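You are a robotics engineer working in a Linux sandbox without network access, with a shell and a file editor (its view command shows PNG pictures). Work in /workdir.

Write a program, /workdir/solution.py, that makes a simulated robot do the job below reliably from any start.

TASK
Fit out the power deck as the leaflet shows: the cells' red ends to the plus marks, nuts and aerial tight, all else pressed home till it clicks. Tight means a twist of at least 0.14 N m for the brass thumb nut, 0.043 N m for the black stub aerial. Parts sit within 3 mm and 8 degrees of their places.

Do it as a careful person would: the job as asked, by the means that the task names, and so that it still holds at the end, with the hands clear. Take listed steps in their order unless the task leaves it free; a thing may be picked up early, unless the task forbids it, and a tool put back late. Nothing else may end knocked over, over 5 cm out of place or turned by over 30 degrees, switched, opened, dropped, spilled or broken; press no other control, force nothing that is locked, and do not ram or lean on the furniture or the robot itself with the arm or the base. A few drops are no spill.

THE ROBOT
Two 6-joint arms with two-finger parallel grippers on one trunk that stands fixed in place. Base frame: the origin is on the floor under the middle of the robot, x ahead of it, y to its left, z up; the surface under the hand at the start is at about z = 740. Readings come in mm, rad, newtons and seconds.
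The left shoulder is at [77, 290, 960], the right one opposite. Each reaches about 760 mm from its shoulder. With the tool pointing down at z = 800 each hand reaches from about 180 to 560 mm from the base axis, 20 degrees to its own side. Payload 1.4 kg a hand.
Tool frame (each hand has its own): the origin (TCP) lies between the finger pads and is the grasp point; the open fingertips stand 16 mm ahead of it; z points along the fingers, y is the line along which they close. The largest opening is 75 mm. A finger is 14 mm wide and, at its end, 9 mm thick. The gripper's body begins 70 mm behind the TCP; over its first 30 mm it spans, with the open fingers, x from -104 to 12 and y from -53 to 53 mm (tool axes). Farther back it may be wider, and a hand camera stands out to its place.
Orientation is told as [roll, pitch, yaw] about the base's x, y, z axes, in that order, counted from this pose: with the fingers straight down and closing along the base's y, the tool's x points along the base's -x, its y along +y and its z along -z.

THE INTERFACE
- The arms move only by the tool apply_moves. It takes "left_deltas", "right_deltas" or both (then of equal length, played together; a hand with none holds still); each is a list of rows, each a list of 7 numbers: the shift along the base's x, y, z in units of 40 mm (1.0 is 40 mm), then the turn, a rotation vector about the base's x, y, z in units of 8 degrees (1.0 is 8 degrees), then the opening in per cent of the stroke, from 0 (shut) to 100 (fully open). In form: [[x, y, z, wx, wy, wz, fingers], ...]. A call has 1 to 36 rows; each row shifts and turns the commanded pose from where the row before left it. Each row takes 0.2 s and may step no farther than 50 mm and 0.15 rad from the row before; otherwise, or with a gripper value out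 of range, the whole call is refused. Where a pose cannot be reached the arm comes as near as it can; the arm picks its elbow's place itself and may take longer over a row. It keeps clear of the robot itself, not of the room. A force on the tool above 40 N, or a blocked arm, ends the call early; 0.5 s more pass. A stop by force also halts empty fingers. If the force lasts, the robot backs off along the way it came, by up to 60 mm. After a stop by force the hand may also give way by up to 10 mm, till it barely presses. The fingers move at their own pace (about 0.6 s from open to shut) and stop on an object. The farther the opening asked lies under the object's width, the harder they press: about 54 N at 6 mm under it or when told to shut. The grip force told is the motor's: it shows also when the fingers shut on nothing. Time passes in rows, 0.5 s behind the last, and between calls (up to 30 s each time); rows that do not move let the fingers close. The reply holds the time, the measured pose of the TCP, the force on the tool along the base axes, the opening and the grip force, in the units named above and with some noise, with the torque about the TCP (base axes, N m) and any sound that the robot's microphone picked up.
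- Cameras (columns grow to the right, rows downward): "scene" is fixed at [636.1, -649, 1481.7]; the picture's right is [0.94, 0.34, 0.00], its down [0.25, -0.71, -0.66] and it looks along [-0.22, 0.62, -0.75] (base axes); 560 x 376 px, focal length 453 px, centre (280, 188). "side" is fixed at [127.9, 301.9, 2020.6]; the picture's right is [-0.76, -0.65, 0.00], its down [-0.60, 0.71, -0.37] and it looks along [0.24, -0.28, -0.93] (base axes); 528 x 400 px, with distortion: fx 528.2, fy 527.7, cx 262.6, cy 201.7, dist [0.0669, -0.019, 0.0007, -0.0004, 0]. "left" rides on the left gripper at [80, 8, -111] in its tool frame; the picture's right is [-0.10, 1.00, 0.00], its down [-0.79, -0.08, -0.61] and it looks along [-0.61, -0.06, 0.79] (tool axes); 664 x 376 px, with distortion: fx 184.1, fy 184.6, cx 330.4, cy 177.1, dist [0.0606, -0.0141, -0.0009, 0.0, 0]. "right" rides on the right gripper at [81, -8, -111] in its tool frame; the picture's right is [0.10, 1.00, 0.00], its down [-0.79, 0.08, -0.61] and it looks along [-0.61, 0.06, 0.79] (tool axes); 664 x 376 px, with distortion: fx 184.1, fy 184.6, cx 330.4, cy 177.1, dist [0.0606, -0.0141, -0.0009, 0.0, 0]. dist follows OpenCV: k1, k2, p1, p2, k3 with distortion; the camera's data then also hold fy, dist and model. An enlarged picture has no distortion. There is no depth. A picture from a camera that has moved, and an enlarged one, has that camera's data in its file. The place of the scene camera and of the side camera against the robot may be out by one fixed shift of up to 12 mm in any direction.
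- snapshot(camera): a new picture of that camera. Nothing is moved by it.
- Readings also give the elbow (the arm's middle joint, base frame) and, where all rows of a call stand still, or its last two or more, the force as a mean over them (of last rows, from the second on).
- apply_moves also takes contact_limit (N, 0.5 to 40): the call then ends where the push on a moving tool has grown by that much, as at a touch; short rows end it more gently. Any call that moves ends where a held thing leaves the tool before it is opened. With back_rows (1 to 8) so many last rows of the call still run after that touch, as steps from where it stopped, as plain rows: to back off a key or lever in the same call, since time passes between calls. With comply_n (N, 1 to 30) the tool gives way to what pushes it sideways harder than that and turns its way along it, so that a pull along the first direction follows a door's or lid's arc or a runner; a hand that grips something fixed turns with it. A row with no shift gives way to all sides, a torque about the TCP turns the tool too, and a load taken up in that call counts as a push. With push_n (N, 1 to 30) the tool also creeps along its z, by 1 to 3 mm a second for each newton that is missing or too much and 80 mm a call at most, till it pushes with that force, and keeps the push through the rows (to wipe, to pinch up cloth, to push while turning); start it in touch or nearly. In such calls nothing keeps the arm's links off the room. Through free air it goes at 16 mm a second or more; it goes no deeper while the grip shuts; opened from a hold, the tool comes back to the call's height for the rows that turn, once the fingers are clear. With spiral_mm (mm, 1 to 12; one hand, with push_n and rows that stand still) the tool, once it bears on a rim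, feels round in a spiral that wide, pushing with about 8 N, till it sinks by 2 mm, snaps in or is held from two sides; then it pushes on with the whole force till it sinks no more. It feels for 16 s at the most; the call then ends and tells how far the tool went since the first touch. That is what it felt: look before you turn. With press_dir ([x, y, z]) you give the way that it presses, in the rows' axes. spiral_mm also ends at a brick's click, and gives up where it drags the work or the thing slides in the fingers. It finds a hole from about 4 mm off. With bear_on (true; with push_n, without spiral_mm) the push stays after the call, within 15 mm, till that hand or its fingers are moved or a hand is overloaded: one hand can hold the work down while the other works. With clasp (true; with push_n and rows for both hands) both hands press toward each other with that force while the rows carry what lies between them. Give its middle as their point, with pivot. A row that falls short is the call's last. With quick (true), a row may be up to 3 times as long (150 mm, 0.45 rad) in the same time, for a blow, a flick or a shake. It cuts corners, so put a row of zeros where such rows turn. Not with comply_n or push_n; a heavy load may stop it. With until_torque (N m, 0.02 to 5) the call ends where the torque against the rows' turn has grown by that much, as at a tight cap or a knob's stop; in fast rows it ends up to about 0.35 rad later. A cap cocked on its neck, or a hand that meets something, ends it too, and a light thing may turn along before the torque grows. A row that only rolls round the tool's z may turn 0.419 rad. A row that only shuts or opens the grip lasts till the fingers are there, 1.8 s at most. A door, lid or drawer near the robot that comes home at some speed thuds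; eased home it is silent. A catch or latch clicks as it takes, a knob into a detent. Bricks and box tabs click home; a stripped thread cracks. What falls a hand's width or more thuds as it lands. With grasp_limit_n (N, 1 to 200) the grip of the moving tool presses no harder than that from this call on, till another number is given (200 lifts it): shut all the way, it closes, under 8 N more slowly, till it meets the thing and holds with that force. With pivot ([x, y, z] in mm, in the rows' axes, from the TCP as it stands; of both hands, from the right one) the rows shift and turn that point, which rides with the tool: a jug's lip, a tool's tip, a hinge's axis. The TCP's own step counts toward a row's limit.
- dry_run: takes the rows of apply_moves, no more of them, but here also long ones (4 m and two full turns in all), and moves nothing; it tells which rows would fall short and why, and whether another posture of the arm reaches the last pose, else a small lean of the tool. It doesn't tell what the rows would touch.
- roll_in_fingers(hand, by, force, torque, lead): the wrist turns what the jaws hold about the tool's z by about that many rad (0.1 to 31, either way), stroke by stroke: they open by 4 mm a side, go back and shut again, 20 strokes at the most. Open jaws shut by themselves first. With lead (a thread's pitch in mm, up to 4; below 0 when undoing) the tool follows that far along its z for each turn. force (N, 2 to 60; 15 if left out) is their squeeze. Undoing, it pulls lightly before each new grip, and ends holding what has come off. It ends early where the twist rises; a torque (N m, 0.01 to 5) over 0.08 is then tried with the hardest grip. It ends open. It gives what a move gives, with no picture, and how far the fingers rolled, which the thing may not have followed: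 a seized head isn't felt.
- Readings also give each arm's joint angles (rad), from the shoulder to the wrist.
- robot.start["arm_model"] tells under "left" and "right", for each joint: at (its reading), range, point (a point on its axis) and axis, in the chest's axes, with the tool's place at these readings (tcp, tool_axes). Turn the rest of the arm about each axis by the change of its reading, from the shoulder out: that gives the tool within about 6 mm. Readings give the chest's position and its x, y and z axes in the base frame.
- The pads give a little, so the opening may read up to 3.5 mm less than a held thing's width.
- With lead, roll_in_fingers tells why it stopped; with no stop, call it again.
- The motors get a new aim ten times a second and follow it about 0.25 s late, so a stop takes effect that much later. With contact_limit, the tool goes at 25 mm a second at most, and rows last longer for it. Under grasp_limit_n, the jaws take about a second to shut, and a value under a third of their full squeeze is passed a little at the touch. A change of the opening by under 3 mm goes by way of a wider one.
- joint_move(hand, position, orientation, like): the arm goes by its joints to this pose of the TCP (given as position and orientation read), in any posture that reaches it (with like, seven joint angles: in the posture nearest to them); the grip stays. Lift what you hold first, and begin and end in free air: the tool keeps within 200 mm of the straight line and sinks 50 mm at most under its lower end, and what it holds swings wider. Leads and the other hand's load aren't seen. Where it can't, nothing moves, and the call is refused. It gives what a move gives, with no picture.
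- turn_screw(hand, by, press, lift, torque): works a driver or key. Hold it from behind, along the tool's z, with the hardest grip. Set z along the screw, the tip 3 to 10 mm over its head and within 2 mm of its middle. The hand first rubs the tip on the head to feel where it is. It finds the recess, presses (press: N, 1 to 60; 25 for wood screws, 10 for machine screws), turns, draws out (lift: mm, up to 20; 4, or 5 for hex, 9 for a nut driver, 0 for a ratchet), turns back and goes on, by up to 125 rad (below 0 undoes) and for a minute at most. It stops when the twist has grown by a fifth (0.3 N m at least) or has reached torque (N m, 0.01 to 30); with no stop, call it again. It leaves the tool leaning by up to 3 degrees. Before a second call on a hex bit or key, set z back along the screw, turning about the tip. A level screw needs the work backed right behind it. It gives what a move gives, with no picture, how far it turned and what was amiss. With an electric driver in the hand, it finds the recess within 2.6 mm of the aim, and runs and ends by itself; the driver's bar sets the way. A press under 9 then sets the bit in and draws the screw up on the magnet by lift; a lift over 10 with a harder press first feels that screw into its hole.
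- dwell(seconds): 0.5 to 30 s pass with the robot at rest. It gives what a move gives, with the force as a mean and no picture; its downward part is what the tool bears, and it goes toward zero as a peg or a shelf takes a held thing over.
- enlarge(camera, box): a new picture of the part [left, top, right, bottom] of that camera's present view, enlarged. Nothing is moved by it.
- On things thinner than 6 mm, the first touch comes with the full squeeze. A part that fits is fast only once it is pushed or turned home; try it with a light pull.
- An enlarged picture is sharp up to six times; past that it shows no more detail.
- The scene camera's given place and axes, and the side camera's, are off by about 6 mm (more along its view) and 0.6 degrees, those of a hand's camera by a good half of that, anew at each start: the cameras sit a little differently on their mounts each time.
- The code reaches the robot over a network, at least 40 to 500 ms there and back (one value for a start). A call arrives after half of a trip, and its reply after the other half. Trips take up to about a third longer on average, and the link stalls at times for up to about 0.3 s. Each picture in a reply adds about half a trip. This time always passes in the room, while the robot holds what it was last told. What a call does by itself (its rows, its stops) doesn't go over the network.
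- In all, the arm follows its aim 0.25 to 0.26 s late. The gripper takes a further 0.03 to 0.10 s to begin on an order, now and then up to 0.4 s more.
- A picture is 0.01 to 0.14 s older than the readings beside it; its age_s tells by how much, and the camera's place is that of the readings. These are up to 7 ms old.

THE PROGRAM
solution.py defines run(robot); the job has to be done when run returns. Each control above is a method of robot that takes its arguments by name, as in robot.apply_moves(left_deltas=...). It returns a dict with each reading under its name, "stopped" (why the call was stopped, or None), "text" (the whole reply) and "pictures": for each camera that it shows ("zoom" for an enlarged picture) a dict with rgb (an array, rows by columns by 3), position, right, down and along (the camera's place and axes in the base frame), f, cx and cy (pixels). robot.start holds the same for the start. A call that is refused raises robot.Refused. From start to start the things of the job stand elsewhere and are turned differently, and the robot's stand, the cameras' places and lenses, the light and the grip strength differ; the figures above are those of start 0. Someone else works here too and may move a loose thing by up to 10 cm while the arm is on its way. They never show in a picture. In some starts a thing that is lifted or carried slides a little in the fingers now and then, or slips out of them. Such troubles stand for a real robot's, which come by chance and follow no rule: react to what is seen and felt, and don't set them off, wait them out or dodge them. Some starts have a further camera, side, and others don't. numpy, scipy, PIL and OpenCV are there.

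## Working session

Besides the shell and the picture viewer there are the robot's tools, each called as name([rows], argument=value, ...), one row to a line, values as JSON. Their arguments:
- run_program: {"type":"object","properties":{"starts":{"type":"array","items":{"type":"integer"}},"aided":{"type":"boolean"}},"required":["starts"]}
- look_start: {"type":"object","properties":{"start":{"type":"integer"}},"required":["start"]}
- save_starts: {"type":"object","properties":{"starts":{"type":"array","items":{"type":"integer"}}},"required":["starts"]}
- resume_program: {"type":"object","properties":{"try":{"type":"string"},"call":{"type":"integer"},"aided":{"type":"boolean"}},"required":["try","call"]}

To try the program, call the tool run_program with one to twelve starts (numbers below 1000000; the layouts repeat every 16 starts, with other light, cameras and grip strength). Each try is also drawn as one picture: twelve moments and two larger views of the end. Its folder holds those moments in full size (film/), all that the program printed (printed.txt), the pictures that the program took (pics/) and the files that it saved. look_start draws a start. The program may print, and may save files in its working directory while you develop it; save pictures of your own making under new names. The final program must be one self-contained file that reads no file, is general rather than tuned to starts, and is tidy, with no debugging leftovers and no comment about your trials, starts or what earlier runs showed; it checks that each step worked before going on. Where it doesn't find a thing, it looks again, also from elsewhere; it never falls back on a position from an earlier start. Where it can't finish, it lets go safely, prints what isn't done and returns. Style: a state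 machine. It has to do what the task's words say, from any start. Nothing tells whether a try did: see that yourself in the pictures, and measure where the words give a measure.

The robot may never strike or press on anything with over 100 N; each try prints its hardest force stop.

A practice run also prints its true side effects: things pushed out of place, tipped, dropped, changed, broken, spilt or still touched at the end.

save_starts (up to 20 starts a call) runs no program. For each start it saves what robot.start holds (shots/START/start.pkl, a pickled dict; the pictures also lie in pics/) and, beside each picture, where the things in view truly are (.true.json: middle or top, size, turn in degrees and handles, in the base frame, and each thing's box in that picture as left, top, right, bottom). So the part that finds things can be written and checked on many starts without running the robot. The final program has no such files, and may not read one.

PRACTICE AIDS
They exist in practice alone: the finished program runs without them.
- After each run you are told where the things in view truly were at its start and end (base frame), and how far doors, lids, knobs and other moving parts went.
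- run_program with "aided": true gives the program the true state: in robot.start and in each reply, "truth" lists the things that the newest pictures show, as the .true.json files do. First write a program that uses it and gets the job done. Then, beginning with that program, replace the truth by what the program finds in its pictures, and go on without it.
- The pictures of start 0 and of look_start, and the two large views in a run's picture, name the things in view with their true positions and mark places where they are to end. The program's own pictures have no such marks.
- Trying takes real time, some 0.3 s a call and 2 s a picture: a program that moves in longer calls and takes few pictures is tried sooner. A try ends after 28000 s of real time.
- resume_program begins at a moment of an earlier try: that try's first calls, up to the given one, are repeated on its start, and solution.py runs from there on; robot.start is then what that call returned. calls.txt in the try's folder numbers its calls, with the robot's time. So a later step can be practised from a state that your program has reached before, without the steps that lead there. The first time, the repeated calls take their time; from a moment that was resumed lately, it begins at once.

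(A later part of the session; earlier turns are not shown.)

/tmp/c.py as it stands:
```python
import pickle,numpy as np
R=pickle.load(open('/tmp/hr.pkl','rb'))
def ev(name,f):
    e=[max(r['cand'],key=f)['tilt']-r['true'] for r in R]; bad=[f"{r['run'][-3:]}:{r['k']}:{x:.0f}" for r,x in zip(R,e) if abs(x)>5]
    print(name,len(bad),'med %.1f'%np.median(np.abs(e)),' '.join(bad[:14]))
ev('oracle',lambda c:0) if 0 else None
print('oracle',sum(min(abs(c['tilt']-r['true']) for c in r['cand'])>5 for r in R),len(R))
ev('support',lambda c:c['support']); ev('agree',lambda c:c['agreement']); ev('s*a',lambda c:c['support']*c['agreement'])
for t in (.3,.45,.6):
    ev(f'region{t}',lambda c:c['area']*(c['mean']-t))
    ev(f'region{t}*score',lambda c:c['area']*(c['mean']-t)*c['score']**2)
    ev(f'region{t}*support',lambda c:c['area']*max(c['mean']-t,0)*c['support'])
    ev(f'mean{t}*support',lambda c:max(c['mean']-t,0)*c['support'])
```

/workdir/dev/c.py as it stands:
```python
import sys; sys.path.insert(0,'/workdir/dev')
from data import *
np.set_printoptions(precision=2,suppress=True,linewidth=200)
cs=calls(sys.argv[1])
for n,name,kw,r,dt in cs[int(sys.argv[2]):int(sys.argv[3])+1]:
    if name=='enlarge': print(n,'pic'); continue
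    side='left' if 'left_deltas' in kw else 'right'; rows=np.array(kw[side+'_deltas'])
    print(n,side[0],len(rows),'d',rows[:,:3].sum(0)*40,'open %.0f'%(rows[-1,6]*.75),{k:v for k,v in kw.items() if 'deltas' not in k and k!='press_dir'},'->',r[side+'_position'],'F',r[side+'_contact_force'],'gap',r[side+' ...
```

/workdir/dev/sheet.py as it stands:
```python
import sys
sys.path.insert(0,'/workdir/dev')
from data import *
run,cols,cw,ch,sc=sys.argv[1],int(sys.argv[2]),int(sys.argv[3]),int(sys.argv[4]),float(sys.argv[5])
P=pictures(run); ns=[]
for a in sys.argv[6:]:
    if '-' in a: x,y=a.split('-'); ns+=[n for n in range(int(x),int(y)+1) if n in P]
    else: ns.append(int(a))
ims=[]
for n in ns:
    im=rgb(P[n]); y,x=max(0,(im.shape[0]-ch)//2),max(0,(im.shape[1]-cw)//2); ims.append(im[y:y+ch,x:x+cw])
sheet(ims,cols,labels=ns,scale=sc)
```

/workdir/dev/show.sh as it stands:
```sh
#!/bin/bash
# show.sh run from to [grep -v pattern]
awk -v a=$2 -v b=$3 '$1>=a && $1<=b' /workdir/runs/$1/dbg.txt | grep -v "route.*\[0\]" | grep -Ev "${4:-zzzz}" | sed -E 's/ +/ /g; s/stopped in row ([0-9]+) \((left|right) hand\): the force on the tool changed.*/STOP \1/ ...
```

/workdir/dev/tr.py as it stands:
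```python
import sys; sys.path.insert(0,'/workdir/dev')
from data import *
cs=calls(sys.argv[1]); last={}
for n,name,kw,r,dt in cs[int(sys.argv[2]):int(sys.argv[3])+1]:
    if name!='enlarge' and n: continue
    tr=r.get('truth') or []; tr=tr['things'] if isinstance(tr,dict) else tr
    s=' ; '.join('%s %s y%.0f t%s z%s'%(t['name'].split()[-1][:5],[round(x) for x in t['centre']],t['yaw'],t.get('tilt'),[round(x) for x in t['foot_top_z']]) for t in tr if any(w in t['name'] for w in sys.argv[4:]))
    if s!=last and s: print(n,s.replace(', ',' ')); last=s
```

View /workdir/pics/m.png

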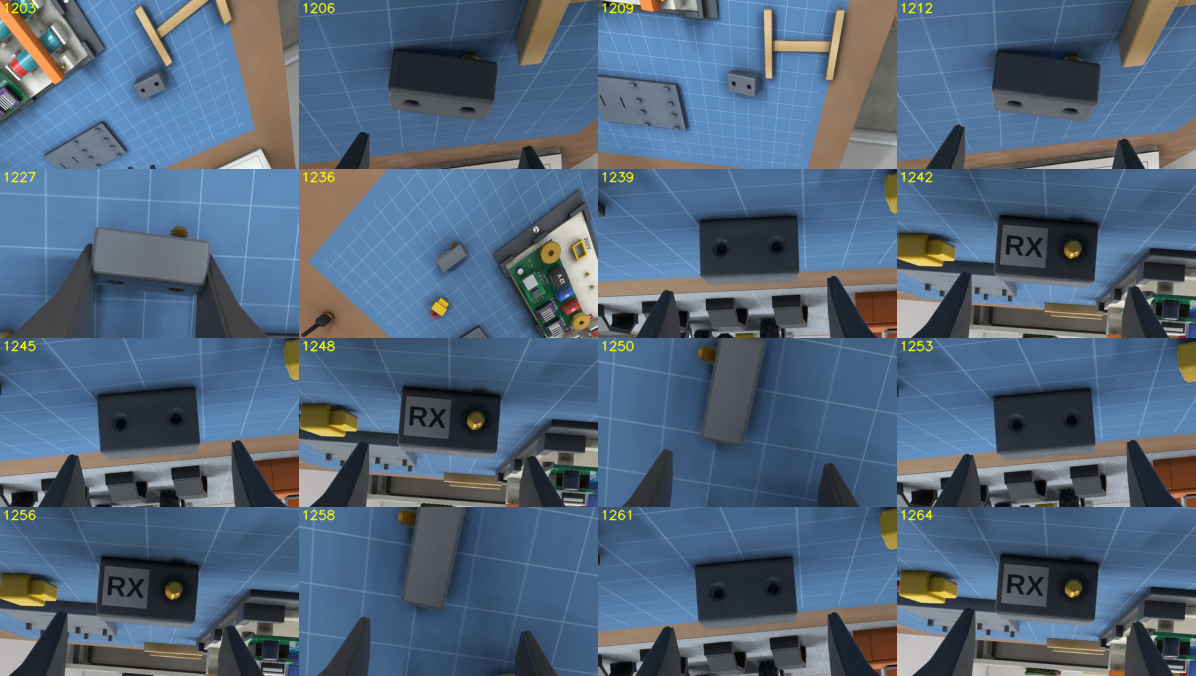

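```bash
cd /workdir; W=200 dev/show.sh 025_start459 222 272 'route|sight' | head -50;  W=200 dev/show.sh 025_start459 509 526 'route|sight' | head -20; python3 dev/c.py 025_start459 238 244;  python3 dev/c.py 025_start459 513 520; python3 dev/tr.py 025_start459 190 272 nut;  python3 dev/tr.py 025_start459 509 526 charger; python3 dev/sheet.py 025_start459 3 664 376 0.6 235-247 511-525
```

```text
224 stroke 6 29 twist 0.072 T [0.15 0.09 0.06] F [ 1.3 -3.3 1.1] [1.78 0.46 0.12] 21.0
228 stroke 7 29 twist 0.074 T [-0.1 -0.05 0.04] F [-2.4 -1.6 4.3] [2.41 0.59 0.06] 20.5
235 result thumb nut 0.71 [ 0.36 -0.09 -0.11] [-0.31 -0.4 -0.35] False
243 said stopped in row 1 (left hand): the force on the tool passed its limit at 40 N (the readings 
243 TROUBLE Trouble('stopped in row 1 (left hand): the force on the tool passed its limit at 40 N (the readings are from after the stop); the commanded pose is now the measured one')
247 result thumb nut 0.73 [0.47 0.17 0.24] [-0.42 -0.52 -0.29] False
256 stroke 0 29 twist 0.051 T [0.09 0.08 0.05] F [ 1.9 -2.1 0.5] [ 0.57 0.35 -0.22] 20.2
260 stroke 1 29 twist 0.291 T [0.02 0.04 0.18] F [ 1. -2.5 0.5] [ 0.42 -0.26 -0.07] 20.8
264 tighten twist 0.301 0.22 T [ 0.06 -0.01 0.26] F [-0.8 0.9 -0.4]
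265 tighten twist 0.348 0.3 T [ 0. -0.04 0.37] F [-2.2 2. 0. ]
266 tighten twist 0.410 0.37 T [0.07 0.04 0.44] F [-1.6 1. -0.8]
270 result thumb nut 0.6 [ 0.01 0.01 -0.94] [ 1.02 1.53 -0.21] True
271 board 0.92 1448 [ 0.43 -0.24 0.41 -0.12 0.15 -0.58] [ 0.44 -0.03]
271 == choose t 634.2 cpu 129
509 result clamp 0.92 [-0.14 -0.21 1.75] [-3.08 2.51 -0.42] True
509 == choose t 1063.4 cpu 176
511 observe right [209.69 -51.09 -0.94] [('red fuse', 1.0), ('driver', 0.93), ('charger', 0.92), ('relay', 0.62), ('relay', 0.33)]
511 plan charger right tilt 0.0 cost 0.5 seat [26. 14. 1.7] width 13.9 [-7. -0. 25.9] 0.3 rank None up [-0. -0. 1.] 
513 close 0.93 0.95 [ 0.38 -0.79 -0.24 0.02 0.68 -0.42] lowest -0.19
519 said stopped in row 1 (right hand): the force on the tool passed its limit at 40 N (the reading 
519 TROUBLE Trouble('stopped in row 1 (right hand): the force on the tool passed its limit at 40 N (the readings are from after the stop); the commanded pose is now the measured one')
521 == choose t 1084.3 cpu 182
523 observe right [209.66 -49.7 -1.3 ] [('red fuse', 1.0), ('driver', 0.92), ('charger', 0.92), ('relay', 0.49)]
523 plan charger right tilt 7.5 cost 2.68 seat [26. 14. 1.7] width 13.9 [-3.82 -0. 27.21] 0.3 rank None up [ 0. -0. 1.] 
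525 close 0.96 0.97 [ 0.6 -0.31 0.24 -0.2 0.32 -0.37] lowest 0.36
238 l 3 d [ -1.17  -0.98 -18.88] open 29 {} -> [329.5, -2.4, 789.6] F [0.0, -0.4, 0.5] gap 29.0 0.1  
239 l 1 d [0. 0. 0.] open 29 {'grasp_limit_n': 200} -> [329.3, -2.3, 789.5] F [-0.6, 0.6, -0.2] gap 29.0 0.2  
240 l 15 d [-1.05 -0.31 -1.39] open 29 {} -> [336.4, 3.1, 784.7] F [3.6, 0.9, 0.0] gap 29.0 0.1  
241 l 1 d [0. 0. 0.] open 0 {'grasp_limit_n': 30} -> [333.7, 9.1, 784.6] F [5.3, 1.8, -0.2] gap 7.6 2.5  
242 l 2 d [ 5.33 12.76 -2.11] open 0 {} -> [333.6, 12.1, 784.4] F [-1.7, 1.7, -0.6] gap 0.0 48.5  
243 l 1 d [0. 0. 0.] open 7 {'grasp_limit_n': 200} -> [333.2, 12.7, 785.5] F [2.1, -0.4, 3.1] gap 14.4 0.1 stopped in row 1 (left hand): the force on the tool passed its limit a 
244 l 1 d [ 0.14 -0.    0.34] open 7 {} -> [332.0, 13.9, 785.1] F [0.8, 0.0, 1.7] gap 5.9 0.2  
513 pic
514 r 3 d [  0.68  -0.16 -20.5 ] open 25 {} -> [274.7, -217.7, 779.5] F [-0.8, -0.4, 1.4] gap 25.2 0.1  
515 r 1 d [-0.09  0.11 -3.96] open 25 {} -> [274.6, -218.0, 775.1] F [-0.8, 0.0, -0.2] gap 25.2 0.0  
516 r 1 d [-0.05  0.17 -3.98] open 25 {} -> [274.9, -217.9, 770.7] F [-0.4, -0.6, 1.0] gap 25.2 0.0  
517 r 1 d [-0.19  0.14 -4.  ] open 25 {} -> [274.8, -217.9, 766.9] F [0.2, 0.3, 1.6] gap 25.2 0.1  
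518 r 1 d [-0.15  0.14 -2.77] open 25 {} -> [274.5, -217.8, 763.0] F [-0.9, 0.6, 1.7] gap 25.2 0.0  
519 r 1 d [0. 0. 0.] open 0 {'grasp_limit_n': 200} -> [275.0, -217.0, 763.9] F [-0.7, -0.3, -0.5] gap 12.7 50.5 stopped in row 1 (right hand): the force on the tool passed its limit  
520 r 1 d [0. 0. 0.] open 20 {'grasp_limit_n': 200} -> [273.9, -217.2, 764.0] F [1.7, -0.2, -0.6] gap 19.8 0.0  
193 nut [330 -4 773] y4 t0 z[764 782] ; nut [528 125 749] y84 t0 z[740 758]
235 nut [330 -4 769] y19 t0 z[760 778] ; nut [528 125 749] y84 t0 z[740 758]
247 nut [330 -4 769] y75 t0 z[760 778] ; nut [528 125 749] y84 t0 z[740 758]
270 nut [330 -4 768] y63 t0 z[759 777] ; nut [528 125 749] y84 t0 z[740 758]
509 modul [280 -219 748] y136 t0 z[740 756]
```

View /workdir/pics/m.png

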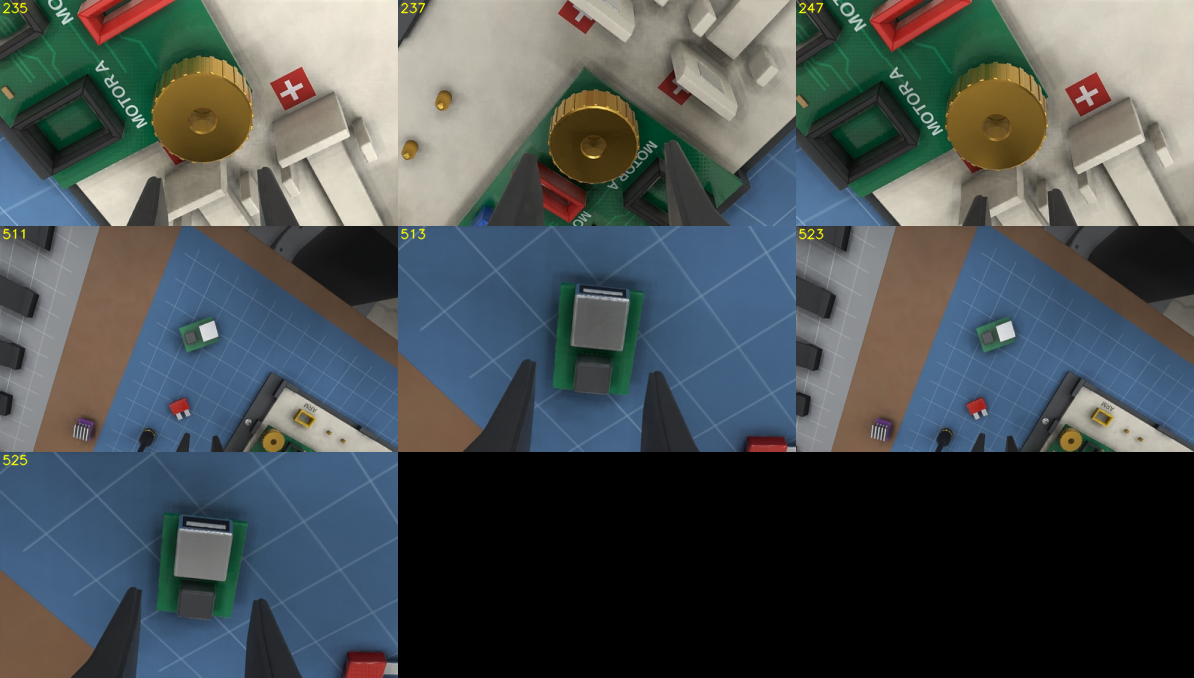

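```bash
cd /workdir; wc -l src/*; cat dev/mk.sh; cat src/h_bench.py
```

```text
   135 src/a_geom.py
    75 src/b_kin.py
   151 src/c_shapes.py
   343 src/d_vision.py
   255 src/e_kit.py
   343 src/f_arm.py
   196 src/g_find.py
   164 src/h_bench.py
    97 src/i_move.py
   367 src/j_plan.py
   792 src/k_job.py
  2918 total
#!/bin/bash
# mk.sh [dev files...] : build solution.py from src (+ dev wrappers)
cd /workdir; cat src/[a-z]_*.py > solution.py; if [ $# -gt 0 ]; then cat dev/log.py "$@" >> solution.py; fi; python3 -m py_compile solution.py && wc -l solution.py


# ---------------------------------------------------------------------------
# What is known of the bench
# ---------------------------------------------------------------------------

class Obstacles:
    """Points on the things that are known, and on top of whatever may stand where the table was not seen."""

    def __init__(self, known, unknown):
        self.known = known
        self.clouds = [np.ascontiguousarray(cloud[np.argsort(cloud[:, 2])].T) for cloud in (known, unknown)]

    def clearance(self, shape, where, within=16):
        """How far a shape keeps from the known and from the unknown."""
        corners, into, distances = apply(where, shape.corners), inv(where), []
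        low, high = corners.min(0) - within, corners.max(0) + within
        for cloud in self.clouds:
            x, y, _ = cloud = cloud[:, np.searchsorted(cloud[2], low[2]):]
            near = cloud[:, (x > low[0]) & (x < high[0]) & (y > low[1]) & (y < high[1])].T
            distances.append(shape.distance(apply(into, near)).min(initial=within) if len(near) else within)
        return np.array(distances)


class Bench:
    """The deck with what is fitted to it, the loose things round it, and a map of how high all else may stand."""

    STEP, MIDDLE, DECK_SIZE = 5.0, np.array([124, 72]), np.array([272, 124])

    def __init__(self, deck):
        self.deck, self.assembly, self.fitted = deck, DECK.shape, {}
        self.things, self.doubted, self.rests = [], [], []
        x, y = (np.indices((248, 196)) - self.MIDDLE[:, None, None]) * self.STEP
        self.places = apply(deck, np.stack([x, y, np.full_like(x, TABLE_Z - DECK_Z)], -1))
        self.ceiling = np.where(y > 200, 400.0, np.where(np.abs(x) > 330, 120.0, 70.0))
        self.seen = (np.abs(np.stack([x, y], -1)) < self.DECK_SIZE / 2).all(2)
        self.ceiling[self.seen] = 0
        self.mat = np.zeros_like(self.seen)

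    def goal(self, seat):
        return self.deck @ self.fitted.get(seat.on, np.eye(4)) @ seat.pose

    def beside(self, seat):
        """The shift from a seat to a free spot as high."""
        return self.deck[:3, :3] @ seat.beside

    def set_fitted(self, seat, where):
        """Note the pose of the part in a seat, or None for an empty one."""
        self.fitted.pop(seat, None)
        if where is not None:
            self.fitted[seat] = inv(self.deck) @ where
        parts = [solid.placed(place) for other, place in self.fitted.items() for solid in other.kind.shape.solids]
        self.assembly = Shape(DECK.shape.solids + parts)

    def loose_count(self, kind):
        return sum(seat.kind is kind and seat not in self.fitted for seat in SEATS) if kind in KINDS else 1

    def loose(self, kind):
        """The best sightings of a kind, as many as there can be."""
        return sorted((t for t in self.things if t.kind is kind), key=lambda t: -t.quality)[:self.loose_count(kind)]

    def obstacles(self, without=None):
        known = [apply(self.deck, self.assembly.cloud)]
        known += [apply(t.pose, t.kind.shape.cloud) for t in self.things + self.rests
                  if t is not without and (t.quality > 0.5 or not self.over_deck(t))]
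        unknown = ndimage.binary_opening(self.ceiling > 0, np.ones((3, 3)))
        heights = np.minimum(self.ceiling, 2.5 * self.STEP * ndimage.distance_transform_edt(unknown))
        sparse = (np.indices(heights.shape) % 2 == 0).all(0)
        tops = (self.places + heights[..., None] * [0, 0, 1])[unknown & (sparse | (heights < 60))]
        return Obstacles(np.vstack(known), tops)

    def over_deck(self, thing):
        return (np.abs(apply(inv(self.deck), thing.middle)[:2]) < self.DECK_SIZE / 2).all()

    def screens(self, thing, eye):
        """The other things that lie close by a thing, or between it and an eye."""
        sight = np.linspace(thing.middle, eye, 12)[:-2]
        return [other for other in self.things if other is not thing and other.quality > 0.5
                and np.linalg.norm(sight - other.middle, axis=1).min() < other.kind.radius + thing.kind.radius]

    def hidden_share(self, thing, eye):
        """How much of a thing the deck and other things hide from an eye."""
        points = apply(thing.pose, thing.kind.shape.cloud[::len(thing.kind.shape.cloud) // 12])
        screens = [(self.assembly, self.deck)] + [(other.kind.shape, other.pose) for other in self.screens(thing, eye)]
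        return np.any([shape.hides(apply(inv(where), points), apply(inv(where), eye), -1) for shape, where in screens], 0).mean()

    def rest(self, thing, eye):
        """Slide a thing along the line of sight to where it rests: on the table, the cells' stand or the deck."""
        low = thing.kind.lowest(thing.pose) - TABLE_Z
        ray = (thing.middle - eye) / (thing.middle - eye)[2]
        thing.pose = shifted(thing.pose, ray * (10 * (thing.kind is BOARD and low > 5) - low))
        supports = [(self.assembly, self.deck)] + [(STAND_BASE, stand.pose) for stand in self.loose(STAND) if stand is not thing]
        for _ in range(45 * (thing.kind is not STAND)):
            points = apply(thing.pose, thing.kind.shape.cloud[::3])
            if all(shape.distance(apply(inv(where), points)).min() > -1.2 for shape, where in supports):
                break
            thing.pose = shifted(thing.pose, ray)

    def view(self, hand, point, width, deck_hides=True):
        """A picture from a hand's camera, placed by the deck if enough of that shows."""
        picture, blockers = hand.look(point, width), hand.blockers()
        held = [hand.held.blocker(hand.model.mount, 3)] if hand.held else []
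        hand.sight(picture, self.assembly, self.deck, blockers + held)
        hidden, deck = picture.covered(blockers), inv(hand.camera) @ self.deck
        if deck_hides:
            hidden |= picture.covered([(self.assembly, deck, 1.0)]) & ~strange(picture, self.assembly, deck)
            blockers += [(self.assembly, deck, -0.3)]
        return View(picture, hand.camera, self.deck, blockers, hidden)

    def measure_board(self, hand):
        """Measure where the board has come to lie, since it has some play on its studs."""
        board = Thing(BOARD, self.deck @ self.fitted[BOARD_SEAT])
        picture = hand.look(board.middle, 210)
        nuts = [Thing(NUT, self.goal(seat)).blocker(hand.camera) for seat in self.fitted if seat.kind is NUT]
        blockers = hand.blockers() + nuts
        if hand.sight(picture, DECK.shape, self.deck, blockers + [board.blocker(hand.camera, 1.5)]):
            guess = inv(hand.camera) @ board.pose
            fit = Fit(picture, BOARD.shape, guess, guess, spread(guess, 1, [0.2, 0.2, 0.7]), blockers, (10, 6, 4, 3))
            where = at_height(hand.camera @ fit.pose, hand.camera, board.pose[2, 3])
            log('board', fit.score, fit.count, untwist(inv(self.goal(BOARD_SEAT)) @ hand.camera @ fit.pose) / [1, 1, 1, DEG, DEG, DEG], untwist(inv(self.goal(BOARD_SEAT)) @ where)[:2])  # dev
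            if fit.score > 0.6 and apart(where, self.goal(BOARD_SEAT)) < 3:
                self.set_fitted(BOARD_SEAT, level(where, where[2, 3]))

    def raised(self, hand, point):
        """How much higher than it belongs a point of the deck shows."""
        picture, guess = hand.look(point, 110), inv(hand.camera) @ self.deck
        blockers = hand.blockers() + [hand.held.blocker(hand.model.mount, 3)]
        fit = locate(picture, self.assembly, guess, np.linalg.inv(spread(guess, [0.7, 0.7, 2], [2, 1.5, 0.3])), blockers)
        return apply(hand.camera @ fit.pose @ inv(self.deck), point)[2] - point[2]

    def observe(self, hand, point, postures):
        """Look at the bench round a point, and bring the list of things and the map up to date."""
        view = self.view(hand, point, 430)
        for thing in self.loose(STAND):
            if thing.quality > SURE:
                view.explain(thing)
                postures = [(kind, posture) for kind, posture in postures if kind is not STAND]
        found, sought = view.find(postures), {kind for kind, _ in postures}
        vacant = view.bare | ~(view.free | view.picture.covered(hand.blockers()))
        for old in list(self.things):
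            twins = [new for new in found if new.kind is old.kind and norm(new.middle - old.middle) < 8 + 0.5 * old.kind.radius]
            points = apply(old.pose, old.kind.shape.cloud[::8])
            in_full = view.at(view.free, points, 20).mean() > 0.9
            if twins and not in_full and twins[0].quality < old.quality:
                found.remove(twins[0])
            elif twins or view.at(vacant, points).mean() > 0.6 or (in_full and old.kind in sought):
                self.things.remove(old)
        for thing in found:
            thing.examined = norm(thing.middle - point) < 30
            doubts = sum(other.kind is thing.kind and other.near(thing, -other.kind.radius) for other in self.doubted)
            thing.quality *= 0.7 ** (doubts if thing.quality < 0.65 else doubts // 3)
        self.things += found
        for thing in sorted(found, key=lambda thing: thing.kind is not STAND):
            self.rest(thing, view.camera[:3, 3])
            if thing.kind is BOARD and thing.quality > SURE and thing.pose[2, 3] > TABLE_Z + 5:
                self.rests = [Thing(REST, level(thing.pose, TABLE_Z))]
        for thing in self.rests:
            view.explain(thing)
        clear = view.explained & view.free
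        for height in (0, 10, 25, 50, 90, 150):
            self.ceiling = np.where(view.at(clear, self.places + [0, 0, height]), np.minimum(self.ceiling, height), self.ceiling)
        self.seen |= view.at(view.free, self.places, 30) | view.at(clear, self.places)
        self.mat |= view.at(view.mat, self.places)
        log('observe', hand.side, apply(inv(self.deck), point), [(t.kind.name, round(float(t.quality), 2)) for t in found])  # dev
```

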